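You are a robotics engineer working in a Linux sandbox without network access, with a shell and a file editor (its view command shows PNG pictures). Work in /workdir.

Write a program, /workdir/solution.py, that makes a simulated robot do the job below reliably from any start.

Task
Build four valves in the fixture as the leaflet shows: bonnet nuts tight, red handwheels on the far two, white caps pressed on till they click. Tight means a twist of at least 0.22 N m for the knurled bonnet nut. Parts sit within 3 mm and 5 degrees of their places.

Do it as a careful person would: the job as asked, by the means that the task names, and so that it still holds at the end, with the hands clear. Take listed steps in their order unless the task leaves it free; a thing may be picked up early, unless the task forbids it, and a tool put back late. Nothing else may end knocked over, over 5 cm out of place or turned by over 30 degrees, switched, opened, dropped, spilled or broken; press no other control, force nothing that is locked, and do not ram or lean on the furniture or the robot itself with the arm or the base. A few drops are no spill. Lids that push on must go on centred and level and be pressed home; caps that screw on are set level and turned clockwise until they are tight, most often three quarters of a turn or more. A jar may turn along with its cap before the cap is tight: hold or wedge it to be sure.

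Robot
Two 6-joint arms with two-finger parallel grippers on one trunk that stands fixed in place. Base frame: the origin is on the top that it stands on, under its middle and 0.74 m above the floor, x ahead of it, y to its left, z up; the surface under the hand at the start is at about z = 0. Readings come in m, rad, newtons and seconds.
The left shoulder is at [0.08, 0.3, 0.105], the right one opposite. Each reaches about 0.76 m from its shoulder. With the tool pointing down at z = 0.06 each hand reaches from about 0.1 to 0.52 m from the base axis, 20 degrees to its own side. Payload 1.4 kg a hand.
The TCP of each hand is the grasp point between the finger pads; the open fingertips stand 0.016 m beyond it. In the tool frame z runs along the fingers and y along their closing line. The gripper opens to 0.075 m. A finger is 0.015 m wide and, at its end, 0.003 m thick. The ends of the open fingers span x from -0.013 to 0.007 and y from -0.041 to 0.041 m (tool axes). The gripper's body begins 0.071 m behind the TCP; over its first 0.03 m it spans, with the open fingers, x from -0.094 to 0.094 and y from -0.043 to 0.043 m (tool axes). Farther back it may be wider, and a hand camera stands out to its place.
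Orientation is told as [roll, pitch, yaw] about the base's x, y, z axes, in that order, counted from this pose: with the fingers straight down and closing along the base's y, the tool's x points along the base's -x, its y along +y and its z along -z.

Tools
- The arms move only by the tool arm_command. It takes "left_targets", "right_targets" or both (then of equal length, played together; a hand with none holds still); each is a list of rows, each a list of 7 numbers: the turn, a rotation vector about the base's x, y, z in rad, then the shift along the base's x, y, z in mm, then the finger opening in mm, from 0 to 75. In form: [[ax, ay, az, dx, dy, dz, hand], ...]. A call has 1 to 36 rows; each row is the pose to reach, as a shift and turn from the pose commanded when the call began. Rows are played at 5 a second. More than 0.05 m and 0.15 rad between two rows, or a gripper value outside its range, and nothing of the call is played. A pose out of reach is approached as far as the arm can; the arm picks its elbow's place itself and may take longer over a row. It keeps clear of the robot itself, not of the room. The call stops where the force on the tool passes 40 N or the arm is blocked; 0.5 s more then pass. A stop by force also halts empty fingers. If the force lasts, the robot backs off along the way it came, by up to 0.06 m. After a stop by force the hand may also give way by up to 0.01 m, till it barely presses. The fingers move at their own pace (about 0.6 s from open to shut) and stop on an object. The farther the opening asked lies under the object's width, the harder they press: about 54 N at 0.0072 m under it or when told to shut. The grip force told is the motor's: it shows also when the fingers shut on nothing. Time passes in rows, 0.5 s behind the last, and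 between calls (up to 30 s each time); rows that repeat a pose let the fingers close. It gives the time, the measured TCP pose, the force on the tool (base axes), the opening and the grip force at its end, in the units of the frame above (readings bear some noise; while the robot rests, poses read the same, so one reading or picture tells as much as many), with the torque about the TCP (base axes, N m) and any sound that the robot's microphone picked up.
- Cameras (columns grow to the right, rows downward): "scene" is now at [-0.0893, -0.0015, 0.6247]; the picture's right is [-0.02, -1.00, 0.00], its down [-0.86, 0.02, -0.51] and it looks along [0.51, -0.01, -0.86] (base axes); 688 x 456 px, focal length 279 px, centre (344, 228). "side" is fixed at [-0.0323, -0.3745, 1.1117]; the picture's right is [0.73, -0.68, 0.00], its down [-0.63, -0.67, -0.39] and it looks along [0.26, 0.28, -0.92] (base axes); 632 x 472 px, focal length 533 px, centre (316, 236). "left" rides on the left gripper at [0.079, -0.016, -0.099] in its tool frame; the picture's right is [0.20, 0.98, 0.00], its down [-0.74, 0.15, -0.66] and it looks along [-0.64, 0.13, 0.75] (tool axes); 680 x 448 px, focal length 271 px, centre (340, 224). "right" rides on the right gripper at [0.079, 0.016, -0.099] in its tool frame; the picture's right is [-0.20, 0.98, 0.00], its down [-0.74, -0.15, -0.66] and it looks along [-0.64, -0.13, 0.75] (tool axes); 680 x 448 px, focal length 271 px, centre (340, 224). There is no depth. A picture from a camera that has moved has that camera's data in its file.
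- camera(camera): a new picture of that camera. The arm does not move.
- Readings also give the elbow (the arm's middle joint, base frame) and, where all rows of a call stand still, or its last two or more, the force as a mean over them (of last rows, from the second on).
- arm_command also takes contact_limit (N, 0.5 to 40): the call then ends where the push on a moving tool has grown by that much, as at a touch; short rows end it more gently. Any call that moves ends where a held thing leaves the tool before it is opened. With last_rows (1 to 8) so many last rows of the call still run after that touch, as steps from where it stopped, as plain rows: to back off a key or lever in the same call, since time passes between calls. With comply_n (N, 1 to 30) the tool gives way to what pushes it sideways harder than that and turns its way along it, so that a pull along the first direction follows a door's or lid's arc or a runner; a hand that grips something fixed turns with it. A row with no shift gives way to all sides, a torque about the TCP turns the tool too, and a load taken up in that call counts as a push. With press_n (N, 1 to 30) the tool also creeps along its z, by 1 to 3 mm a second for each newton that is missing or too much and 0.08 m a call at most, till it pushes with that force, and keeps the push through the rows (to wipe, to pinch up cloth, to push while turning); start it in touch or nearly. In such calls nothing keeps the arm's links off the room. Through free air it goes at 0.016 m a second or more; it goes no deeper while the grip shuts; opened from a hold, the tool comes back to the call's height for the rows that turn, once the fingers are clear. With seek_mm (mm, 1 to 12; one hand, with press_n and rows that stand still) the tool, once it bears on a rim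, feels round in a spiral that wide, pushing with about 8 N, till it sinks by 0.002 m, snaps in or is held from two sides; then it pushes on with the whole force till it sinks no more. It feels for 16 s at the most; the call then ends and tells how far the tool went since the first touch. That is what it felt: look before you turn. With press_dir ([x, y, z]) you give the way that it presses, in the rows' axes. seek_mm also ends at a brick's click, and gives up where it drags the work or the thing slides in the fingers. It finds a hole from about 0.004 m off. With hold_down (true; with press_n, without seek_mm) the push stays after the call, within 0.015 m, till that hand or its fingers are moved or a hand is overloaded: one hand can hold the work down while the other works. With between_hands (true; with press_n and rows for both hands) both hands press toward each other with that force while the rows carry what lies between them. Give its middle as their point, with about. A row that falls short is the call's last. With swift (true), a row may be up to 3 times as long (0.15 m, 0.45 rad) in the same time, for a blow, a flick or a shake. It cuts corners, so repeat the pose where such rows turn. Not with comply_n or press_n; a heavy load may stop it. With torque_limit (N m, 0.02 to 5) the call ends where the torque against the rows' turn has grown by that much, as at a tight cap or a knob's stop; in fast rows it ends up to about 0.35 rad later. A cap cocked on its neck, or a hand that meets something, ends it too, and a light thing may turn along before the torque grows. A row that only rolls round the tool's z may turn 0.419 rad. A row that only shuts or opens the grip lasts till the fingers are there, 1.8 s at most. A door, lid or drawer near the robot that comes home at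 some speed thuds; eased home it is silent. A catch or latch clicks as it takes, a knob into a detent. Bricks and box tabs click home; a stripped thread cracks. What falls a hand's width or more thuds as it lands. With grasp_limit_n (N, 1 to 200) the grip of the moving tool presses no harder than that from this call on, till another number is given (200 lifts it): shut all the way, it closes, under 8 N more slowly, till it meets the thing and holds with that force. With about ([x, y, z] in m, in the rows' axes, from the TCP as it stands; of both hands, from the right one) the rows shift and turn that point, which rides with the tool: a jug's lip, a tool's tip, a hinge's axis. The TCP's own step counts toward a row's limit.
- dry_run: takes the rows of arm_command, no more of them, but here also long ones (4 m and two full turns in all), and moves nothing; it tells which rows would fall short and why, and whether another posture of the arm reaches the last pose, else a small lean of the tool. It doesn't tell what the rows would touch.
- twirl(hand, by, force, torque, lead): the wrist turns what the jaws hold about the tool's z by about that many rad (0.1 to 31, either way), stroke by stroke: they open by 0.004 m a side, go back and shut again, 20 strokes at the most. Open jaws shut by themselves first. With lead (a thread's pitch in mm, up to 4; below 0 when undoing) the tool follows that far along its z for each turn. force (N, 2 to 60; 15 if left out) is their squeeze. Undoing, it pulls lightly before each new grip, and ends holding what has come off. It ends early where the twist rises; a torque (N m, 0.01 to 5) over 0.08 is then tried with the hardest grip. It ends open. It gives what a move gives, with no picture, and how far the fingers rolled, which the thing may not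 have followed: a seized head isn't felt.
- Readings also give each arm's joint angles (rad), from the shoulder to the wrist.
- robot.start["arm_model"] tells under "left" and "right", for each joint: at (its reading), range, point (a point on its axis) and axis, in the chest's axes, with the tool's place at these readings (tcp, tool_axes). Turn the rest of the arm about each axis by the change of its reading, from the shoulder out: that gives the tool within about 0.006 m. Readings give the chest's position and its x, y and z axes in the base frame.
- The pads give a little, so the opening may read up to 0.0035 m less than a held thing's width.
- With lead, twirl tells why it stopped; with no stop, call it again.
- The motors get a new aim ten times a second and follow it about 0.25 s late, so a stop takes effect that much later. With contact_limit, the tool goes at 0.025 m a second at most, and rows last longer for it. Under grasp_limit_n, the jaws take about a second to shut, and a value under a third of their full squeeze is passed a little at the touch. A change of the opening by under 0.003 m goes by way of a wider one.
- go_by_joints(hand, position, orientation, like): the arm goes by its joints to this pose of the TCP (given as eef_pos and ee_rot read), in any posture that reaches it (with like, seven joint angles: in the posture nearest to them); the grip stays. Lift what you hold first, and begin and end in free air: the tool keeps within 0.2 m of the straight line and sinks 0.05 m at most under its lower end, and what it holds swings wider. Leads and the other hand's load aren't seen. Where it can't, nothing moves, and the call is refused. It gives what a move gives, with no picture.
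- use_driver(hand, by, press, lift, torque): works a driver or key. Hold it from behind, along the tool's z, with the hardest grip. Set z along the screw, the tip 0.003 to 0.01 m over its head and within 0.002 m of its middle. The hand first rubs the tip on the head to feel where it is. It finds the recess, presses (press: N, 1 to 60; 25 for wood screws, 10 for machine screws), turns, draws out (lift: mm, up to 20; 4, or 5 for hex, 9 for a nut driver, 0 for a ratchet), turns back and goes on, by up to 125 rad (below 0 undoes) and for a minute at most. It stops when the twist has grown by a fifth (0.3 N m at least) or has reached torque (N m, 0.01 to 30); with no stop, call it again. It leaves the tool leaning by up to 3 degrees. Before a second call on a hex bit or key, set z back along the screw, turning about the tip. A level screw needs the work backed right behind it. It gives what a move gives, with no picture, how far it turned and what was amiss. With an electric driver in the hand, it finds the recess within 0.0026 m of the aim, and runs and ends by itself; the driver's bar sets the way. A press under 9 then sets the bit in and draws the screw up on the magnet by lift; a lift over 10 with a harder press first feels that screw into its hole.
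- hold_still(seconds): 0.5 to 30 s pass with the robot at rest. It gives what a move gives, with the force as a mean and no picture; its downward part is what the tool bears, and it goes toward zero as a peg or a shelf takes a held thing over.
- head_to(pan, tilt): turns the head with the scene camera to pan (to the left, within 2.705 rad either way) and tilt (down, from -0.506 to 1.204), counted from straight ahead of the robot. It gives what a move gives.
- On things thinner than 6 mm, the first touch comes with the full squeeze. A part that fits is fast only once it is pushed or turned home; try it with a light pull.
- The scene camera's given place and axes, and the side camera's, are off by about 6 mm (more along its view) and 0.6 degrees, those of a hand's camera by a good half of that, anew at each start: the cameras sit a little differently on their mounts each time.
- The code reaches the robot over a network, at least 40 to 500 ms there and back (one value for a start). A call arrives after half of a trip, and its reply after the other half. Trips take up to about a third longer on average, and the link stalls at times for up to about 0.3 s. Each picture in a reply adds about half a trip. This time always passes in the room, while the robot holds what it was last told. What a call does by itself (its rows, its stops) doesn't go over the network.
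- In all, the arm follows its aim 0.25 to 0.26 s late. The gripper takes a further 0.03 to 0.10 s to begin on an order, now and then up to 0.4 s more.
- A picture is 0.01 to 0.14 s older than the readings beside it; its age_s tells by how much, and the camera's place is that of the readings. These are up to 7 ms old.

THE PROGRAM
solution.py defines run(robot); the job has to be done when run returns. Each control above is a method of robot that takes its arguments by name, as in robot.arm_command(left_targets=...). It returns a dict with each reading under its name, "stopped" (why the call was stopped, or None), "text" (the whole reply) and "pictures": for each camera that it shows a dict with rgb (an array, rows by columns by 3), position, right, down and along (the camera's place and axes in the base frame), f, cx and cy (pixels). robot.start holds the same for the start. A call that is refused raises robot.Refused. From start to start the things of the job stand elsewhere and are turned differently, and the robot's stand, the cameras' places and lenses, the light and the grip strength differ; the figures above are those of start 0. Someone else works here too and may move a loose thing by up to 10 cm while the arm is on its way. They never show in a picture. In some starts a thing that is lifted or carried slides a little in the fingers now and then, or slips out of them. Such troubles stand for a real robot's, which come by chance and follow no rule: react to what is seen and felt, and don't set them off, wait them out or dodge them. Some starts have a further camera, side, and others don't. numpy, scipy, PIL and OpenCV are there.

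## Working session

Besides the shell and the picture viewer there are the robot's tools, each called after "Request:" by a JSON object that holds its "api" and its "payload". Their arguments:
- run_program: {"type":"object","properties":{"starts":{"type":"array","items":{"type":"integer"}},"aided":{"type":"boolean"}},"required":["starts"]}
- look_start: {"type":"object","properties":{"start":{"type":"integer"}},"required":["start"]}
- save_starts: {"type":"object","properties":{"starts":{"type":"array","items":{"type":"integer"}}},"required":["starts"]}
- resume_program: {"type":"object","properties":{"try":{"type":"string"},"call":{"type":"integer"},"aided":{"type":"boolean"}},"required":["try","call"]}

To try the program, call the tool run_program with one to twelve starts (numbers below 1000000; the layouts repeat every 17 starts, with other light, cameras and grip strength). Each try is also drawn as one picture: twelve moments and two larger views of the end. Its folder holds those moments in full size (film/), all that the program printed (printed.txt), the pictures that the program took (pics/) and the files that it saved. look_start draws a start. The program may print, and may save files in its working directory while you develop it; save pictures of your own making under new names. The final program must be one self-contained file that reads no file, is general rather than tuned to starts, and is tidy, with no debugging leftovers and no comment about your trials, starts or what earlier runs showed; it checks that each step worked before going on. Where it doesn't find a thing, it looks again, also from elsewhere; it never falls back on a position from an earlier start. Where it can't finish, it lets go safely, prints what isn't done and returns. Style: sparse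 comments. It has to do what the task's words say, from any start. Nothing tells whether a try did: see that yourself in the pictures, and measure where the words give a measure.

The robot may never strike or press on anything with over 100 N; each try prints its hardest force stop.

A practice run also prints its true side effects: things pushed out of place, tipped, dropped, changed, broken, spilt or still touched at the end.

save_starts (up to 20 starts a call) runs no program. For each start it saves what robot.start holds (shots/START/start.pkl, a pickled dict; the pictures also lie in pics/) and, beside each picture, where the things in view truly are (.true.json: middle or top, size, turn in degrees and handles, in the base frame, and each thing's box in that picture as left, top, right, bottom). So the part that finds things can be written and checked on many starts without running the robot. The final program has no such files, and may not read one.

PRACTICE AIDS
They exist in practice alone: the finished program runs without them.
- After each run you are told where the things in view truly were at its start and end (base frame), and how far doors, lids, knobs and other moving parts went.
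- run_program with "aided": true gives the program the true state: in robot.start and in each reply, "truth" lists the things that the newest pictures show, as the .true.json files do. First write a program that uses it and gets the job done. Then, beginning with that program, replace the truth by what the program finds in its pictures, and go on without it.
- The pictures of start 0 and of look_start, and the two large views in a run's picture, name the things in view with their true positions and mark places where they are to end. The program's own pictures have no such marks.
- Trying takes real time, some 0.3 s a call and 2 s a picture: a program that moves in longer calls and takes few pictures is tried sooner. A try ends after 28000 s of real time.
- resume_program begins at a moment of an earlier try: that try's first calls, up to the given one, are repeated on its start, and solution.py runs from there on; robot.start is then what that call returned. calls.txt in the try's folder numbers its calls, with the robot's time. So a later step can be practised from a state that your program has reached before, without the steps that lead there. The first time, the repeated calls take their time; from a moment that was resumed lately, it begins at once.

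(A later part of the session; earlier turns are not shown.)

```bash
cd /workdir; cat src/h_main.py src/e_survey.py
```

```text
# ---------------------------------------------------------------- the job

STEPS = [(0, "body", range(4)), (1, "spindle", range(4)), (2, "nut", range(4)), (3, "red wheel", (0, 1)),
         (3, "blue wheel", (2, 3)), (4, "cap", range(4))]
NEST_NAMES = ["far left", "far right", "near left", "near right"]


def seated(arm, nest, height=None):
    """Draws the hand back and looks whether the top part of a nest sits in its place."""
    thing = arm.bench.built[nest][-1]
    for rise in (0.05, 0.015, 0.015):
        arm.rise(rise)
        thing.T, thing.merit = fit_mounted(arm, arm.look_at_fixture(), thing.kind, nest, (0.0007, 0.003), height)
        if thing.merit > 0.4 and abs(thing.T[2, 3] - (height or SEATS[thing.kind])) < 0.0035:
            return True
    return False


def mount(arm, end, nest):
    arm.clicked = False
    insert(arm, end, nest)
    if arm.held.kind == "cap":
        press_home(arm)
    thing = release(arm)
    thing.T, thing.fast = seat_of(arm.bench, thing.kind, nest), thing.kind != "nut"
    arm.bench.built[nest].append(thing)
    if not (seated(arm, nest) or (thing.kind == "cap" and arm.clicked)):
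        arm.bench.loose.append(arm.bench.built[nest].pop())
        raise Trouble(f"the {thing.kind} does not sit right")
    thing.failures = 0


def fetch(arm, thing, nests):
    """Takes a loose part into a nest, or a stage nearer to one."""
    def plan():
        moves = plan_with(arm, thing, nests)
        return (thing.T @ moves[0][1], *moves[0][1:]) if moves else (None,)

    if plan()[0] is None:
        dbg("PUSH")  # DEV
        thing.failures += 0.7
        return push_free(arm, thing)
    tool, hold, end, nest = approach(arm, thing, span(thing), plan)
    dbg("plan", nest, end[:3, 3] * 1000, "lean", -tool[2, 0], -(end @ hold)[2, 0], "tilt", np.degrees(tilt_of(thing.T)), np.degrees(tilt_of(end)))  # DEV
    pick(arm, thing, hold)
    if nest is None:
        thing.failures += 0.5
        return set_down(arm, end)
    return mount(arm, end, nest)


def fasten(arm, nut, nests):
    screw_down(arm, nests[0])
    if not seated(arm, nests[0], TIGHT_NUT):
        nut.fast = False
        raise Trouble("the nut has not gone down")


def recover(arm):
    """Lifts the hand clear after a trouble, puts down what it holds and looks at the place again."""
    for _ in range(8):
        try:
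            place = arm.T[:3, 3]
            arm.play([arm.q], None if arm.held else arm.width + 0.012 * (arm.opening < 0.005))
            with contextlib.suppress(Trouble):
                arm.rise(max(0.135 - place[2], 0.01) if place[2] > 0.06 else 0.05)
            if not arm.held:
                return look_near(arm, place)
            moves = relay(arm, Thing(arm.held.kind, arm.T @ arm.held.T), [0], [inv(arm.held.T)], 0)
            return set_down(arm, moves[0][2] if moves else arm.held.origin)
        except Trouble as trouble:
            dbg("TROUBLE in recover", trouble)  # DEV
            print(f"{arm.side} arm: {trouble}")
    raise Trouble(f"the {arm.side} arm cannot free itself")


def search(bench, attempt):
    """Looks for parts with the head, then with each hand, from other places at each attempt."""
    for arm in bench.arms:
        arm.park()
    if attempt % 3 == 0:
        look_round(bench.arms[0].robot, bench)
    else:
        for arm in bench.arms:
            sweep(arm, *{1: (0.0, -1.3), 2: (0.6, 1.3), 4: (0.6, -1.3), 5: (0.3, 0.0)}[attempt])
    for thing in bench.loose:
        thing.failures *= 0.9


def do_step(bench, level, kind, nests):
    searches = 0
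    for arm in bench.arms:
        arm.barred.clear()
    for _ in range(60):
        checkpoint(bench)  # DEV
        for arm in bench.arms:
            arm.drift = np.eye(4)
        todo = [nest for nest in nests if not all(thing.fast for thing in bench.built[nest])]
        if todo:
            arm = max(bench.arms, key=lambda arm: len(stroke_turns(arm, todo[0])) - 5 * arm.parked())
            work, thing = fasten, bench.built[todo[0]][-1]
        else:
            todo = [nest for nest in nests if len(bench.built[nest]) <= level]
            if not todo:
                return
            work, (arm, thing) = fetch, choose(bench, kind, todo)
        if thing.failures >= PATIENCE if thing else searches >= 6:
            break
        try:
            dbg(work.__name__.upper(), *((arm.side, kind, thing.middle * 1000) if thing else ("SEARCH", kind, [t.middle.round(3) for t in bench.loose if t.kind == kind])))  # DEV
            if thing:
                arm.other.park()
                work(arm, thing, todo)
            else:
                searches += 1
                search(bench, searches - 1)
        except Trouble as trouble:
            dbg("TROUBLE", trouble)  # DEV
            print(f"{trouble}; trying again")
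            if thing:
                thing.failures += 1
            for arm in bench.arms:
                if not arm.parked():
                    recover(arm)
    raise Trouble(f"not every {kind} could be found and fitted")


def report(bench):
    for level, kind, nests in STEPS:
        missing = [NEST_NAMES[nest] for nest in nests if not bench or sum(thing.fast for thing in bench.built[nest]) <= level]
        print(f"{kind}: " + ("NOT DONE at " + ", ".join(missing) if missing else "done"))


def run(robot):
    arms, bench = [Arm(robot, side) for side in BASES], None
    try:
        bench = open_bench(robot, arms)
        look_round(robot, bench)
        for arm in arms:
            calibrate(arm)
            sweep(arm)
        for step in STEPS:
            do_step(bench, *step)
    except (Trouble, robot.Refused) as trouble:
        dbg("GIVING UP", trouble)  # DEV
        print(f"giving up: {trouble}")
    for arm in arms if bench else ():
        with contextlib.suppress(Trouble, robot.Refused):
            if arm.held:
                recover(arm)
            arm.park()
    report(bench)


# ---------------------------------------------------------------- first look round


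def blocks_in_view(arm, T):
    """For tool poses, how many of the fixture's blocks the hand's camera sees beside the fingers."""
    cameras = T @ arm.mount
    local = np.einsum("nji,nbj->nbi", cameras[:, :3, :3], apply(arm.bench.fixture, BLOCKS.mean(1)) - cameras[:, None, :3, 3])
    u, v = np.abs(local[..., 0] / local[..., 2]), local[..., 1] / local[..., 2]
    return ((local[..., 2] > 0) & (u < 1.15) & (v > -0.76) & (v < np.minimum(u - 0.35, 0.3))).sum(1)


def lookout(bearing, reach=0.0, roll=0.0):
    """A posture with the hand high over the bench."""
    return np.array([bearing, reach - 0.2, 0.32 - 1.3 * reach, -0.2, 0, roll])


def head_view(robot, pan, tilt):
    robot.head_to(pan=float(pan), tilt=tilt)
    return View(robot.camera(camera="scene")["pictures"]["scene"])


def open_bench(robot, arms):
    """Swings both arms aside, high over the parts, and finds the fixture and the leaflet with the head's camera."""
    for arm in arms:
        up, high, aside = arm.raised(arm.q, 0.15), lookout(arm.q[0]), lookout(arm.rest[0] / 2)
        arm.play(np.vstack([np.linspace(arm.q, up, 3)[1:], np.linspace(up, high, 7)[1:]]), 0.075)
        fits = [arm.fit_mount()]
        for q in (aside, arm.rest):
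            arm.play(np.linspace(arm.q, q, 8)[1:])
            if max(fit[0] for fit in fits) < 0.85:
                fits.append(arm.fit_mount())
        arm.mount = max(fits, key=lambda fit: fit[0])[1]
    for pan in (0, 0.6, -0.6):
        view = head_view(robot, pan, 0.95)
        fixture, score = find_pattern(view, np.log(view.soft.min(2) + 15), BLOCKS, 5)
        if score > 0.5:
            break
    else:
        raise Trouble("the fixture is not in sight")
    view = head_view(robot, np.arctan2(fixture[1, 3], fixture[0, 3] + 0.3), 0.85)
    start, _ = best_shift(view, block_edges, fixture, grid(0.012, 0.002), view.free)
    bench = Bench(fit_edges(view, block_edges, start, [1e-5, 1e-5, 0.03, 0.01, 0.01, 1e-6], view.free, reaches=(1.5, 1.5))[0])
    bench.arms = arms
    for arm in arms:
        arm.bench = bench
    bench.note_leaflet(view)
    bench.note_rack(view)
    bench.note(view)
    return bench


def look_round(robot, bench):
    for pan in (-0.6, 0.6, 0):
        bench.note(head_view(robot, pan, 1.15))


def visit(arm, q, opening=None):
    """Goes to a posture for a look, if there is room; tells whether it did."""
    if np.min(arm.room([q], arm.width)) > 0.025:
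        with contextlib.suppress(NoWay):
            arm.travel(q, opening)
            return True
    return False


def calibrate(arm):
    """Shows the fixture to the hand's camera in postures that differ as much as may be, and learns the arm's errors."""
    low, high = [-2, -0.3, -0.9, -0.5, -0.3, -1.7], [2, 0.8, 0.5, -0.1, 0.3, 1.7]
    postures = np.random.default_rng(1).uniform(low, high, (6000, 6))
    T = arm.true_poses(postures)[0]
    distance = gap((T @ arm.mount)[:, :3, 3], arm.bench.fixture[:3, 3])
    good = (T[:, 2, 3] > 0.125) & (T[:, 2, 3] < 0.21) & (T[:, 2, 2] < -0.9) & (T[:, 0, 3] > 0.12)
    good &= blocks_in_view(arm, T) >= 11
    postures = postures[good][np.argsort(distance[good])[:150]]
    postures = postures[np.min(arm.room(postures, 0.075), 0) > 0.045]
    chosen = [postures[0]]
    while len(chosen) < 10:
        apart = np.linalg.norm((postures[:, None] - np.array(chosen)) * [2, 1, 1, 2, 2, 1], axis=2).min(1)
        chosen.append(postures[apart.argmax()])
    for q in sorted(chosen[:6], key=lambda q: -arm.outward * (q[0] + q[5])) + chosen[6:]:
        if len(arm.sightings) == 6:
            break
        camera = arm.sight_fixture(arm.look(), rough=True) if visit(arm, q, 0.01) else None
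        if camera is not None:
            arm.learn(camera)
    if len(arm.sightings) < 3:
        raise Trouble(f"the {arm.side} hand's camera does not find the fixture")


def sweep(arm, reach=0.0, roll=1.3):
    """Looks over one arm's side of the bench with its hand's camera."""
    for bearing in np.linspace(-1.25, 1.7, 7):
        if visit(arm, lookout(arm.outward * bearing, reach, -arm.outward * roll), 0.01):
            arm.bench.note(arm.look())
    arm.park()


def look_near(arm, place):
    """Looks at a place from high up and from two sides."""
    base = BASES[arm.side]
    bearing = np.clip(heading(place - base) * arm.outward, -1.25, 2) * arm.outward
    for roll in (1.3, -1.3):
        if visit(arm, lookout(bearing, np.clip(4 * (gap(place, base) - 0.28), 0, 0.8), roll)):
            arm.bench.note(arm.look())
```

```bash
cd /workdir; cat src/d_arm.py
```

```text
# ---------------------------------------------------------------- one arm

STIFFNESS = np.array([80, 80, 80, 10, 10, 10])
ERROR_MEAN = np.array([0, -0.015, 0] + [0] * 9)
ERROR_SPREAD = np.array([0.008, 0.01, 0.02, 0.015, 0.015, 0.008] + [0.01] * 3 + [0.06] * 3)


class Trouble(Exception):
    """A step went wrong and has to be tried afresh."""


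class NoWay(Trouble):
    """The arm cannot get there, and has not moved."""


def sag(q):
    return np.sin(q @ np.array([[0, 0, 0], [1, 1, 0], [0, 1, 0], [0, 1, 0], [0, 0, 1], [0, 0, 0]])) @ \
        np.array([[0, 0.006, 0, 0, 0, 0], [0, 0, 0, -0.01, 0, 0], [0, 0, 0, 0, -0.008, 0]])


class Arm:
    """Poses are true ones, in the bench's frame. The arm's errors (base pose, joint zeros) are learnt from pictures
    of the fixture."""

    def __init__(self, robot, side):
        self.robot, self.side, self.outward = robot, side, 1 if side == "left" else -1
        self.bench = self.held = None
        self.clicked, self.barred = False, []
        self.read(robot.start)
        self.aim, self.opening = self.reading, min(self.width, 0.075)
        self.mount = self.told_mount = inv(self.reading) @ View(robot.start["pictures"][side]).T
        self.sightings, self.drift = [], np.eye(4)
        self.use_errors(ERROR_MEAN)
        self.rest = np.array([1.65 * self.outward, 0.2, -0.15, -0.15, 0, 0])

    def read(self, reply):
        self.reply = reply
        for sound in re.findall("snap|click|pop", str(reply.get("heard"))):
            self.clicked = sound != "pop"
        self.reading = pose(Rotation.from_euler("xyz", reply[self.side + "_ee_rot"]).as_matrix() @ DOWN, reply[self.side + "_eef_pos"])
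        self.q, self.width = inverse(self.side, self.reading), reply[self.side + "_gripper_width"]

    def use_errors(self, errors):
        self.errors, self.base = errors, moved(np.eye(4), errors[:6], BASES[self.side] * [1, 1, 0] + [0.25, 0, 0])

    def true_poses(self, postures):
        postures = np.asarray(postures)
        T, joints = chain(self.side, postures + self.errors[6:] + sag(postures))
        return self.drift @ self.base @ T, apply(self.drift @ self.base, joints)

    @property
    def T(self):
        return self.true_poses([self.q])[0][0]

    @property
    def other(self):
        return next(arm for arm in self.bench.arms if arm is not self)

    def joint_places(self, q):
        return self.true_poses([q])[1][0]

    def foot(self):
        return apply(self.base, BASES[self.side]) * [1, 1, 0]

    def load_hulls(self):
        return [apply(self.T, hull) for hull in self.held.hulls()] if self.held else []

    def posture(self, T):
        q = inverse(self.side, inv(self.drift @ self.base) @ np.asarray(T)) - self.errors[6:]
        return q - sag(q - sag(q))

    def learn(self, camera):
        self.sightings.append((self.q, camera @ inv(self.mount)))
        postures, seen = (np.array(column) for column in zip(*self.sightings))

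        def misfit(errors):
            self.use_errors(errors)
            T = self.true_poses(postures)[0]
            return np.r_[turn_of(T[:, :3, :3] @ seen[:, :3, :3].transpose(0, 2, 1)).ravel() / 0.004,
                         (T - seen)[:, :3, 3].ravel() / 0.001, (errors - ERROR_MEAN) / ERROR_SPREAD]

        self.drift = np.eye(4)
        self.use_errors(least_squares(misfit, self.errors, x_scale=ERROR_SPREAD, loss="soft_l1", f_scale=2, max_nfev=20).x)

    # ---- seeing

    def look(self):
        """A picture from the hand's camera, taken once the arm has come to rest."""
        for _ in range(4):
            view = View(self.robot.camera(camera=self.side)["pictures"][self.side])
            reading = view.T @ inv(self.told_mount)
            if np.linalg.norm((reading - self.reading)[:3, 3]) < 0.0009:
                break
            self.reading, self.q = reading, inverse(self.side, reading)
        view.T = self.mount
        view.free = view.without(hand_hulls(self.width), 2)
        view.T = self.T @ self.mount
        return view

    def fit_mount(self):
        """Finds where the camera sits on the hand from the outline of the open fingers."""
        view = View(self.robot.camera(camera=self.side)["pictures"][self.side])
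        view.T = np.eye(4)
        rows = open_finger_edges(self.width)
        shifts = grid(1, 0.2, np.diag([0.005, 0.005, 0.014]))
        start, _ = best_shift(view, lambda eye: rows, inv(self.mount), shifts, view.free)
        T, share, _ = fit_edges(view, lambda eye: rows, inv(self.mount), [0.004] * 3 + [0.002, 0.002, 0.005], view.free,
                                start, np.zeros(3))
        return share, inv(T)

    def sight_fixture(self, view, rough=False):
        """The camera's true pose as the fixture's blocks show it, or None."""
        hulls = [hull for thing in self.bench.mounted() + self.bench.loose for hull in thing.hulls()]
        free = view.without(hulls + self.load_hulls())
        tries = [(np.zeros(3), 0.008)] * (not rough) + [(np.zeros(3), 0.04)] + [(0.06 * s * d, 0.04) for d in np.eye(3) for s in (1, -1)]
        best = (None, 0.5, 0)
        for lean, reach in tries:
            guess = moved(self.bench.fixture, np.r_[lean, 0, 0, 0], view.T[:3, 3])
            start, _ = best_shift(view, block_edges, guess, grid(reach, 0.002), free)
            fit = fit_edges(view, block_edges, self.bench.fixture, np.repeat([0.1, 0.03] if rough else [0.01, 0.003], 3), free,
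                            start, self.T[:3, 3], (10, 8, 6) * rough + (4, 3, 2, 1.5, 1.5))
            if fit[1] > best[1] and fit[2] > 35:
                best = fit
            if best[1] > 0.68:
                break
        return None if best[0] is None else self.bench.fixture @ inv(best[0]) @ view.T

    def look_at_fixture(self):
        """A picture whose pose, like the arm's from now on, is set right by the fixture if it shows."""
        view = self.look()
        camera = self.sight_fixture(view)
        dbg("sight", None if camera is None else (apply(camera @ inv(view.T), self.T[:3, 3]) - self.T[:3, 3]) * 1000)  # DEV
        if camera is not None:
            self.drift, view.T = camera @ inv(view.T) @ self.drift, camera
        return view

    # ---- moving

    def rows(self, path):
        turns, shifts = turn_of(path[:, :3, :3] @ self.aim[:3, :3].T), path[:, :3, 3] - self.aim[:3, 3]
        return np.c_[turns, shifts * 1000, np.full(len(path), self.opening * 1000)]

    def rehearse(self, postures, opening):
        """How many of the postures the robot would get through, as it keeps clear of itself with the fingers as they are."""
        if opening and abs(opening - self.width) > 0.004:
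            self.grip(opening)
        rows = self.rows(chain(self.side, postures)[0])
        for last, row in zip(rows, rows[1:]):
            axis = unit(row[:3])
            row[:3] += 2 * np.pi * axis * np.round((last - row)[:3] @ axis / (2 * np.pi))
        short = re.search(r"short: row (\d+)", self.robot.dry_run(**{self.side + "_targets": rows.tolist()})["text"])
        return int(short[1]) - 1 if short else len(rows)

    def play(self, postures, opening=None, **options):
        """Sends one row per posture; tells whether all of them ran."""
        self.opening = self.opening if opening is None else min(opening, 0.075)
        path, last = [], self.aim
        for T in chain(self.side, np.asarray(postures))[0]:
            steps = max(np.linalg.norm(T[:3, 3] - last[:3, 3]) / 0.048, np.linalg.norm(turn_of(T[:3, :3] @ last[:3, :3].T)) / 0.145)
            path += between(last, T, int(steps) + 1)
            last = T
        for k in range(0, len(path), 36):
            rows = self.rows(np.array(path[k:k + 36])).tolist()
            self.read(self.robot.arm_command(**{self.side + "_targets": rows}, **options))
            stopped = self.reply["stopped"] or "out of reach" in self.reply["text"]
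            self.aim = self.reading if stopped else path[k:k + 36][-1]
            if self.held and (self.width < 0.002 or "left the tool" in str(stopped)):
                kind, self.held = self.held.kind, None
                raise Trouble(f"the {kind} slipped out of the fingers")
            if stopped:
                return False
        return True

    def aimed(self):
        return self.true_poses([inverse(self.side, self.aim)])[0][0]

    def follow(self, path, opening=None, **options):
        postures = self.posture(path)
        if slack(postures).min() < -0.01:
            raise Trouble("the way is out of reach")
        return self.play(postures, opening, **options)

    def line(self, T, step=0.01, opening=None, **options):
        start = self.aimed()
        return self.follow(between(start, T, int(np.linalg.norm(T[:3, 3] - start[:3, 3]) / step) + 1), opening, **options)

    def grip(self, opening, **options):
        return self.play([inverse(self.side, self.aim)], opening, **options)

    def settle(self, T, tolerance, point, tries, height_weight=0.6):
        """Nudges the command until a point of the tool is where the pose has it, for the joints stick and give."""
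        for _ in range(tries):
            miss = apply(T, point) - apply(self.T, point)
            if np.linalg.norm(miss * [1, 1, height_weight]) < tolerance:
                return
            if (self.T - self.aimed())[2, 3] > 0.008:
                raise Trouble("the hand is blocked")
            self.follow([pose(p=miss * 0.85) @ self.aimed()])

    def room(self, postures, width, ignore=()):
        """For each posture the hand's distance from things and from the table, and the arm's from the rest of the robot."""
        T, joints = self.true_poses(postures)
        balls = hand_balls(width, self.mount[:, 3])
        if self.held and not ignore:
            balls = np.vstack([np.pad(apply(self.held.T, self.held.shape.points[::5]), ((0, 0), (0, 1))), balls])
        points, radii = placed(T, balls[:, :3]), balls[:, 3]
        nearest = self.bench.distance(points, ignore) - radii
        for a, b, radius in arm_rods(self.other.joint_places(self.other.rest)) + arm_rods(joints[:, None])[:2] + [self.bench.post()]:
            nearest = np.minimum(nearest, 3 * (rod_distance(points, a, b) - radius - radii))
        return nearest.min(1), (points[..., 2] - radii).min(1), self.apart(postures, width)

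    def apart(self, postures, width):
        """The distance of the hand and the forearm from the rest of the robot, about as its own guard reckons it."""
        T, joints = chain(self.side, np.asarray(postures))
        balls = hand_balls(width, self.mount[:, 3])
        balls = balls[balls[:, 2] < -0.01]
        limb = np.hstack([placed(T, balls[:, :3]), np.linspace(joints[:, 2], joints[:, 3], 5, axis=1)])
        rods = arm_rods(chain(self.other.side, self.other.rest[None])[1])[1:] + [(*POST, 0.028)]
        for base in BASES.values():
            rods += [(base - 0.025 * UP, base, 0.046), (base - [0, 0.07, 0.065], base + [0, 0.07, -0.065], 0.036)]
        return np.min([(rod_distance(limb, a, b) - radius - np.r_[balls[:, 3], [0.06] * 5]).min(1) for a, b, radius in rods], 0)

    def raised(self, q, height, leeway=0.12):
        """A posture near q with the hand at that height: the tool leans, and draws in, as far as needed."""
        T = self.true_poses([q])[0][0]
        if T[2, 3] >= height:
            return q
        outward, across = rot_z(q[0]).T[:2]
        tries = np.array(sorted(itertools.product(np.arange(0, 0.7, 0.03), np.arange(0, leeway + 0.001, 0.015)),
                                key=lambda t: t[0] + 14 * t[1]))
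        postures = self.posture(poses(turn(-tries[:, :1] * across) @ T[:3, :3], [*T[:2, 3], height] - tries[:, 1:] * outward))
        good = slack(postures) > 0.015
        return postures[good.argmax()] if good.any() else q

    def ways(self, start, goal):
        for height in (0.09, 0.12, 0.15, 0.18, 0.21)[bool(self.held):]:
            a, b = self.raised(start, height), self.raised(goal, height)
            yield [start, a, b, goal]
        for shoulder in (0.1, 0.45):
            c, d = (np.array([q[0], shoulder, -0.15 - shoulder, -0.1, 0, q[5]]) for q in (a, b))
            yield from ([start, a, (c + d) / 2, b, goal], [start, a, c, d, b, goal], [start, a, c * 0.7, d * 0.7, b, goal])
        low = [self.raised(q, 0.09) for q in (start, goal)]
        for k, change in enumerate(np.random.default_rng(0).normal(0, [0.3, 0.2, 0.2, 0.1, 0.1, 0.7], (60, 2, 6))):
            yield [start, low[0], *np.clip([a, b] + change * (1 + k % 3) / 2, LOW + 0.05, HIGH - 0.05), low[1], goal]

    def clear_ways(self, goal, width):
        """Ways over and around things to a posture, in fine steps: those with room to spare, then the narrow ones."""
        narrow = []
        for way in self.ways(inverse(self.side, self.aim), goal):
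            fine = np.vstack([np.linspace(p, q, 2 + int(np.abs(p - q).max() / 0.03)) for p, q in zip(way, way[1:])])
            room = (np.transpose(self.room(fine, width)) * [1, 1, 0.6]).min(1)
            T = chain(self.side, fine)[0]
            ends = [room[k] + 0.25 * np.linalg.norm(T[:, :3, 3] - T[k, :3, 3], axis=1) - 0.004 for k in (0, -1)]
            spare = (room - np.minimum(np.minimum(*ends), 0.018)).min()
            if spare >= 0:
                yield fine
            elif room.min() > min(room[0] - 0.002, room[-1] - 0.002, 0.005):
                narrow.append((spare, fine))
        yield from (fine for _, fine in sorted(narrow, key=lambda way: -way[0]))

    def paced(self, fine):
        T = chain(self.side, fine)[0]
        shifts = np.linalg.norm(np.diff(T[:, :3, 3], axis=0), axis=1)
        turns = np.linalg.norm(turn_of(T[1:, :3, :3] @ T[:-1, :3, :3].transpose(0, 2, 1)), axis=1)
        stride = 0.018 if self.held else 0.04
        rows = np.r_[0, np.cumsum(np.max([shifts / stride, turns / 0.14, np.abs(np.diff(fine, axis=0)).max(1) / 0.2], 0) + 1e-9)]
        ticks = np.r_[np.arange(0.5, rows[-1] - 1.3, 1), np.maximum(rows[-1] - [1.0, 0.45, 0.12, 0], 0)]
        return np.transpose([np.interp(ticks, rows, angles) for angles in fine.T])

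    def travel(self, goal, opening=None, then=None):
        """Goes to a posture, provided that the arm can also go on from there to the next one."""
        if slack(goal) < -0.01:
            raise NoWay("the place is out of reach")
        onward = np.linspace(goal, goal if then is None else then, 4)
        for fine in itertools.islice(self.clear_ways(goal, max(self.width, opening or 0)), 10):
            way = self.paced(fine)
            trial = np.vstack([way[::1 + len(way) // 32], onward])
            count = self.rehearse(trial, opening) if self.room(trial, self.width)[2].min() < 0.085 else len(trial)
            if count == len(trial):
                if not self.play(way, opening):
                    raise Trouble("the arm was stopped on its way")
                return
            if count >= len(trial) - 6:
                break
        self.barred.append(onward[-1])
        raise NoWay("no clear way")

    def above(self, tool, height):
        """The pose that much higher; where the robot's own body is close, it is reached along the fingers."""
        upward, backward = lifted(tool, height), tool @ pose(p=UP * height / min(tool[2, 2], -0.5))
        apart = self.apart(self.posture([upward, backward]), self.width)
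        return backward if apart[0] + 0.002 < min(apart[1], 0.045) else upward

    def hover(self, tool, height, opening=None, leeway=0.12, back=0.0):
        """Goes to a height over a tool pose, or over a point so far behind it."""
        behind = tool @ pose(p=-UP * back)
        low, high = self.posture([tool, lifted(self.above(behind, 0.05), -0.05)])
        if slack(low) < 0:
            raise NoWay("the place is out of reach")
        self.travel(self.raised(high if slack(high) > 0.02 else low, height, leeway), opening, low)

    def rise(self, height):
        below = self.posture(lifted(self.above(self.aimed(), height), -height))
        goal = self.true_poses([self.raised(below, self.T[2, 3] + height)])[0][0]
        if not (self.line(goal, 0.012) or self.line(goal, 0.006)):
            raise Trouble("the hand is caught")

    def yielding(self, point):
        """How far the joints, and a point of the tool with them, give for each newton that pushes the point up."""
        places = placed(self.true_poses(self.q + np.eye(7, 6) * 1e-5)[0], point[None])[:, 0]
        levers = (places[:6] - places[6]) / 1e-5
        return levers[:, 2] / STIFFNESS, levers[:, 2] / STIFFNESS @ levers

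    def parked(self):
        return np.abs(self.q - self.rest).max() < 0.1

    def park(self):
        if not self.parked():
            self.travel(self.rest)
```

```bash
cd /workdir; sed -n '/^def best_push/,/^def choose/p' tmp/src_019/f_plan.py; cat tmp/x7.py; cat tmp/stub_full.py; cat lib/dbg.py
```

```text
def best_push(arm, thing):
    """A push with shut fingers that gets a part out of a cramped place: cost, first and last tool pose."""
    R = (YAWS[::2, None, None] @ LEANS[::3, None] @ turn(np.outer([-0.28, 0, 0.28], [1, 0, 0])) @ DOWN).reshape(-1, 3, 3)
    centre, pushes = apply(thing.T, UP * min(thing.shape.grip, 0.02)) * [1, 1, 0] + 0.007 * UP, [(np.inf, None, None)]
    for way in YAWS[::2, :, 0]:
        track = centre + np.outer([0.02, 0.04, 0.06], way)
        if arm.bench.distance(track, [thing]).min() > thing.shape.radius:
            back = ((apply(thing.T, thing.shape.points) - centre) @ way).min() - 0.014
            ends = [poses(R, centre + way * (back + length) - R @ FINGERTIP) for length in (0, 0.07)]
            costs = sum(hold_costs(arm, tools, 0.0, 0.03, [thing]) for tools in ends)
            costs += ((gap([*BASES.values(), POST[0]], track[-1]).min() - 0.3) / 0.025) ** 2
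            pushes.append((costs.min(), *(tools[costs.argmin()] for tools in ends)))
    return min(pushes, key=lambda push: push[0])


def choose(bench, kind, nests):
from rv import *
for run,n in (('017_start5',902),('019_start22',1191),('019_start5',810)):
  b=state(run,n); t=[t for t in b.loose if t.kind=='cap' and t.middle[0]<0.2 and t.middle[1]<0.3][0]
  print(run,t.middle,b.arms[0].foot())
  for arm in b.arms:
    arm.barred=[]; t0=time.time()
    m=plan_with(arm,t,[k for k in range(4) if len(b.built[k])<5])
    print(arm.side,'move',m and m[0][0], 'grasp',grasps(arm,t)[0][:1])
    c,first,*rest=best_push(arm,t)
    if first is None: print(' no push'); continue
    q=arm.posture(first)
    print(' push %.0f'%c,'lean %.0f'%np.degrees(np.arcsin(-first[2,0])),rest,q,np.ravel(arm.room([q],0.002)),'%.1fs'%(time.time()-t0))
import os; os.environ['OPENBLAS_NUM_THREADS']='1'
import sys; sys.path.insert(0,'/workdir/lib')
from dbg import *
import core
@guarded
def run(robot):
    core.run(Log(robot))
import pickle,time,sys,os,traceback
import numpy as np, cv2
np.set_printoptions(precision=3,suppress=True,linewidth=170)
S={'log':None}
def fmt(a):
    if isinstance(a,(float,np.floating)): return f'{a:.2f}'
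    if isinstance(a,(list,tuple)) and a and isinstance(a[0],float): a=np.array(a)
    if isinstance(a,np.ndarray): return '['+' '.join(f'{x:.2f}' if abs(a).max()<3.2 else f'{x:.1f}' for x in a.ravel())+']'
    return str(a)
def dbg(*a):
    line=' '.join(fmt(x) for x in a)
    if S['log'] is None:
        if S.get('echo'): print(line)
        return
    with open('trace.txt','a') as f: f.write(f"{S['log'].n} {line}\n")
def snap(view,things,tag):
    if S['log'] is None: return
    with open('snaps.pkl','ab') as f: pickle.dump((S['log'].n,tag,view.T,[(t.kind,t.T) for t in things]),f)
def checkpoint(bench):
    if S['log'] is None: return
    with open('states.pkl','ab') as f: pickle.dump((S['log'].n,pickle.dumps(bench)),f)
class Log:
    def __init__(s,robot,n=0):
        s._r=robot; s.start=robot.start; s.Refused=robot.Refused; s.n=n; S['log']=s
        s._f=open('log.pkl','wb')
        for k in range(n): pickle.dump(None,s._f)
        pickle.dump(('start',{},robot.start),s._f)
    def __getattr__(s,name):
        if name.startswith('__'): raise AttributeError(name)
        def call(**kw):
            s.n+=1
            if s.n>S.get('cap',1400): raise Done('call cap')
            o=getattr(s._r,name)(**kw)
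            extra=[l for l in o['text'].split('\n') if not l.startswith(('left_','right_','chest','head','clock','stops so','left joints','right joints','taken'))]
            if extra: dbg('   >>',name,extra)
            pickle.dump((name,kw,{**o,'pictures':{c:{**p,'rgb':cv2.imencode('.png',np.ascontiguousarray(p['rgb']))[1]} for c,p in o.get('pictures',{}).items()}}),s._f); s._f.flush()
            return o
        return call
    def __reduce__(s): return (type(None),())
def records(path):
    out=[]
    with open(path,'rb') as f:
        while True:
            try: out.append(pickle.load(f))
            except (EOFError,pickle.UnpicklingError): return out
class Pic(dict):
    def __getitem__(s,k):
        v=dict.__getitem__(s,k)
        return cv2.imdecode(v,1) if k=='rgb' and v.ndim<3 else v
def load(run):
    L=records(f'/workdir/runs/{run}/log.pkl')
    for r in L:
        if r: r[2]['pictures']={c:Pic(p) for c,p in r[2].get('pictures',{}).items()}
    return L
def state(run,n,robot=None):
    b=pickle.loads([s for k,s in records(f'/workdir/runs/{run}/states.pkl') if k<=n][-1])
    for a in b.arms: a.robot=robot
    return b
class Done(Exception): pass
class Replay:
    class Refused(Exception): pass
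    def __init__(s,L,n=0): s.L=L; s.n=n; s.start=next(r for r in L if r)[2]
    def __getattr__(s,name):
        if name.startswith('__'): raise AttributeError(name)
        def call(**kw):
            s.n+=1
            if s.n>=len(s.L) or s.L[s.n][0]!=name: raise Done(f'{s.n} {name}')
            return s.L[s.n][2]
        return call
    def __reduce__(s): return (type(None),())
def guarded(f):
    def run(robot):
        try: f(robot)
        except Exception as e:
            dbg(traceback.format_exc()); print('EXC',repr(e))
    return run
def truth_near(reply,p,r=0.035):
    return [(t['name'].split()[-1],t['centre'][:2],t['foot_top_z'],t['yaw'],t['tilt']) for t in reply.get('truth') or [] if np.hypot(t['centre'][0]-p[0],t['centre'][1]-p[1])<r]
```

```bash
cd /workdir; cat src/a_kin.py; cat tmp/rv.py; ls runs | tail -40; grep -E "FETCH|PUSH|TROUBLE|GIVING|SEARCH|plan" runs/022_start27/trace.txt | head -50
```

```text
"""Builds four three-way valves in the fixture: bodies, spindles, bonnet nuts, handwheels, caps."""
import contextlib
import functools
import itertools
import re

import cv2
import numpy as np
from scipy.optimize import least_squares
from scipy.spatial.transform import Rotation

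from dbg import dbg, snap, checkpoint  # DEV
VERBOSE = False  # DEV
cv2.setNumThreads(1)

# ---------------------------------------------------------------- geometry and kinematics

UP = np.array([0.0, 0.0, 1.0])
DOWN = np.diag([-1.0, 1.0, -1.0])
BASES = {"left": np.array([0.06, 0.3, 0.105]), "right": np.array([0.06, -0.3, 0.105])}
LINKS = np.array([[0.02, 0, 0], [0, 0, 0.264], [0.245, 0, 0.06], [0, 0, -0.074], [0, 0, 0], [-0.044, 0, -0.1663]])
AXES = np.eye(3)[[2, 1, 1, 1, 0, 2]]
LOW = np.array([-2.58, -1.536, -1.536, -3.107, -1.536, -2.059])
HIGH = np.array([2.58, 2.059, 1.483, -0.035, 1.536, 2.059])


def unit(v):
    return v / np.maximum(np.linalg.norm(v, axis=-1, keepdims=True), 1e-12)


def turn(vector):
    return Rotation.from_rotvec(vector).as_matrix()


def turn_of(matrix):
    return Rotation.from_matrix(matrix).as_rotvec()


def rot_z(angle):
    c, s = np.cos(angle), np.sin(angle)
    return np.array([[c, -s, 0], [s, c, 0], [0, 0, 1.0]])


def rot_y(angle):
    c, s = np.cos(angle), np.sin(angle)
    return np.array([[c, 0, s], [0, 1.0, 0], [-s, 0, c]])


def pose(R=np.eye(3), p=(0, 0, 0)):
    T = np.eye(4)
    T[:3, :3], T[:3, 3] = R, p
    return T


def poses(R, p):
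    T = np.tile(np.eye(4), (len(R), 1, 1))
    T[:, :3, :3], T[:, :3, 3] = R, p
    return T


def inv(T):
    return pose(T[:3, :3].T, -T[:3, :3].T @ T[:3, 3])


def apply(T, points):
    return np.asarray(points) @ T[:3, :3].T + T[:3, 3]


def placed(many, points):
    return points @ many[:, :3, :3].transpose(0, 2, 1) + many[:, None, :3, 3]


def lifted(T, height):
    return pose(p=UP * height) @ T


def moved(T, twist, pivot):
    R = turn(twist[:3])
    return pose(R, pivot - R @ pivot + twist[3:]) @ T


def tipped(tilt, side):
    """The orientation of a part that has tipped over by the tilt toward one of its sides."""
    return rot_y(tilt) @ rot_z(-side)


def tilt_of(T):
    return np.arccos(np.clip(T[2, 2], -1, 1))


def heading(v):
    return np.arctan2(v[1], v[0])


def gap(a, b):
    return np.linalg.norm(np.asarray(a)[..., :2] - np.asarray(b)[..., :2], axis=-1)


def between(A, B, count):
    change, shift = turn_of(B[:3, :3] @ A[:3, :3].T), B[:3, 3] - A[:3, 3]
    return [pose(turn(change * t) @ A[:3, :3], A[:3, 3] + shift * t) for t in np.arange(1, count + 1) / count]


def chain(side, postures):
    """Tool poses and joint places for rows of joint angles."""
    R, points = np.eye(3), [np.tile(BASES[side], (len(postures), 1))]
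    for angles, axis, link in zip(np.transpose(postures), AXES, LINKS):
        R = R @ turn(angles[:, None] * axis)
        points.append(points[-1] + R @ link)
    return poses(R @ DOWN, points[-1]), np.stack(points, 1)


def inverse(side, T):
    """Joint angles, elbow up, for one or many tool poses; NaN beyond the arm's length."""
    R = T[..., :3, :3] @ DOWN
    w = T[..., :3, 3] - R @ LINKS[5] - BASES[side]
    q1 = np.arctan2(w[..., 1], w[..., 0])
    c, s = np.cos(q1)[..., None], np.sin(q1)[..., None]
    outward, sideways = c * R[..., 0, :] + s * R[..., 1, :], c * R[..., 1, :] - s * R[..., 0, :]
    pitch = np.arctan2(outward[..., 2], R[..., 2, 2])
    x = np.hypot(w[..., 0], w[..., 1]) - 0.02 + 0.074 * np.sin(pitch)
    z = w[..., 2] + 0.074 * np.cos(pitch)
    upper, fore, span = 0.264, np.hypot(0.245, 0.06), np.hypot(x, z)
    span = np.where((span > 0.08) & (span < upper + fore), span, np.nan)
    q2 = np.arctan2(x, z) - np.arccos((upper ** 2 + span ** 2 - fore ** 2) / (2 * upper * span))
    q3 = np.arctan2(x - upper * np.sin(q2), z - upper * np.cos(q2)) - np.arctan2(0.245, 0.06) - q2
    return np.stack([q1, q2, q3, pitch - q2 - q3, -np.arcsin(np.clip(sideways[..., 2], -1, 1)),
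                     np.arctan2(sideways[..., 0], sideways[..., 1])], -1)


def slack(q):
    """How far a posture keeps from the joints' ends and from the stretched elbow (rad)."""
    ends = np.minimum(q - LOW, HIGH - q).min(-1)
    return np.nan_to_num(np.minimum(ends, (q[..., 2] + 1.15) / 4), nan=-1.0)
# helpers: view(run,n) -> bench, arm, view as at call n
import os; os.environ['OPENBLAS_NUM_THREADS']='1'
import sys; sys.path[:0]=['/workdir/lib','/workdir']
from dbg import *
import core
from core import *
from viz import draw
from mont import mont
_C={}
def data(run):
    if run not in _C:
        _C.clear(); _C[run]=(load(run),records(f'/workdir/runs/{run}/snaps.pkl'),records(f'/workdir/runs/{run}/states.pkl'))
    return _C[run]
def view_at(run,n):
    L,R,St=data(run); b=pickle.loads([s for k,s in St if k<n][-1] if St[0][0]<n else St[0][1])
    for a in b.arms:
        a.read(next(L[k][2] for k in range(n,-1,-1) if 'left_eef_pos' in L[k][2]))
    cam=L[n][1]['camera']; v=View(L[n][2]['pictures'][cam])
    if cam=='scene': return b,None,v
    a=b.arms[cam=='right']
    v.T=a.mount; v.free=v.without(hand_hulls(a.width),2); v.T=a.T@a.mount
    for k,tag,T,things in R:
        if k==n: a.drift=T@inv(v.T)@a.drift; v.T=T; break
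    return b,a,v
017_start8
018_start0
018_start1
018_start2
018_start3
018_start4
018_start5
018_start6
018_start7
018_start8
018_start9
019_start19
019_start22
019_start24
019_start26
019_start28
019_start33
019_start34
019_start35
019_start37
019_start38
019_start44
019_start5
020_start39
021_start0
021_start1
021_start22
021_start5
022_start20
022_start23
022_start25
022_start27
022_start29
022_start30
022_start31
022_start32
022_start39
022_start47
022_start48
022_start56
78 FETCH left body [502.5 80.5 24.5]
81 plan 2 [273.4 -193.2 26.6] lean 0.38 0.39 tilt 0.60 0.00
88 TROUBLE the body slipped out of the fingers
94 FETCH right body [140.3 43.6 25.5]
102 plan 3 [272.8 -303.2 26.6] lean 0.20 0.20 tilt 0.50 0.00
121 FETCH right body [131.9 -519.1 24.0]
126 plan 1 [368.8 -303.8 26.6] lean 0.20 0.20 tilt 0.48 0.00
141 FETCH right body [145.8 -406.6 24.0]
148 plan 2 [273.4 -193.2 26.6] lean 0.20 0.20 tilt 0.09 0.00
170 FETCH SEARCH body []
177 FETCH SEARCH body []
206 FETCH left body [536.7 61.6 25.5]
212 plan None [156.2 26.6 24.9] lean 0.56 0.16 tilt 46.31 35.48
216 TROUBLE the hand is blocked
222 FETCH left body [541.1 56.6 20.6]
227 plan None [156.2 26.6 24.9] lean 0.56 0.15 tilt 46.02 35.41
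230 TROUBLE the hand is blocked
237 FETCH left body [540.2 49.1 20.5]
240 plan None [156.2 26.6 25.2] lean 0.56 0.16 tilt 46.10 35.84
255 FETCH right body [158.7 23.6 25.5]
264 plan 0 [369.4 -193.8 26.6] lean 0.20 0.21 tilt 0.77 0.00
280 FETCH right spindle [505.4 -248.0 31.9]
284 plan 3 [272.8 -303.2 43.3] lean 0.20 0.19 tilt 0.08 0.00
303 FETCH right spindle [232.7 192.7 33.0]
307 plan 2 [273.4 -193.2 43.3] lean 0.29 0.29 tilt 0.23 0.00
335 FETCH right spindle [404.3 152.9 32.7]
338 plan None [160.0 0.0 0.0] lean 0.47 0.47 tilt 0.23 0.00
356 FETCH right spindle [158.4 -0.3 32.0]
360 plan 1 [368.8 -303.8 43.3] lean 0.20 0.20 tilt 0.20 0.00
384 FETCH right spindle [32.8 -136.4 16.0]
386 TROUBLE no way to get at the spindle
393 FETCH left spindle [32.8 -136.4 16.0]
394 PUSH
410 FETCH SEARCH spindle [array([ 0.045, -0.192,  0.015])]
417 FETCH SEARCH spindle [array([ 0.045, -0.192,  0.015])]
446 FETCH SEARCH spindle [array([ 0.045, -0.191,  0.015])]
480 FETCH SEARCH spindle [array([ 0.045, -0.191,  0.015])]
486 FETCH SEARCH spindle [array([ 0.045, -0.191,  0.015])]
517 FETCH SEARCH spindle [array([ 0.045, -0.191,  0.015])]
548 GIVING UP not every spindle could be found and fitted
```

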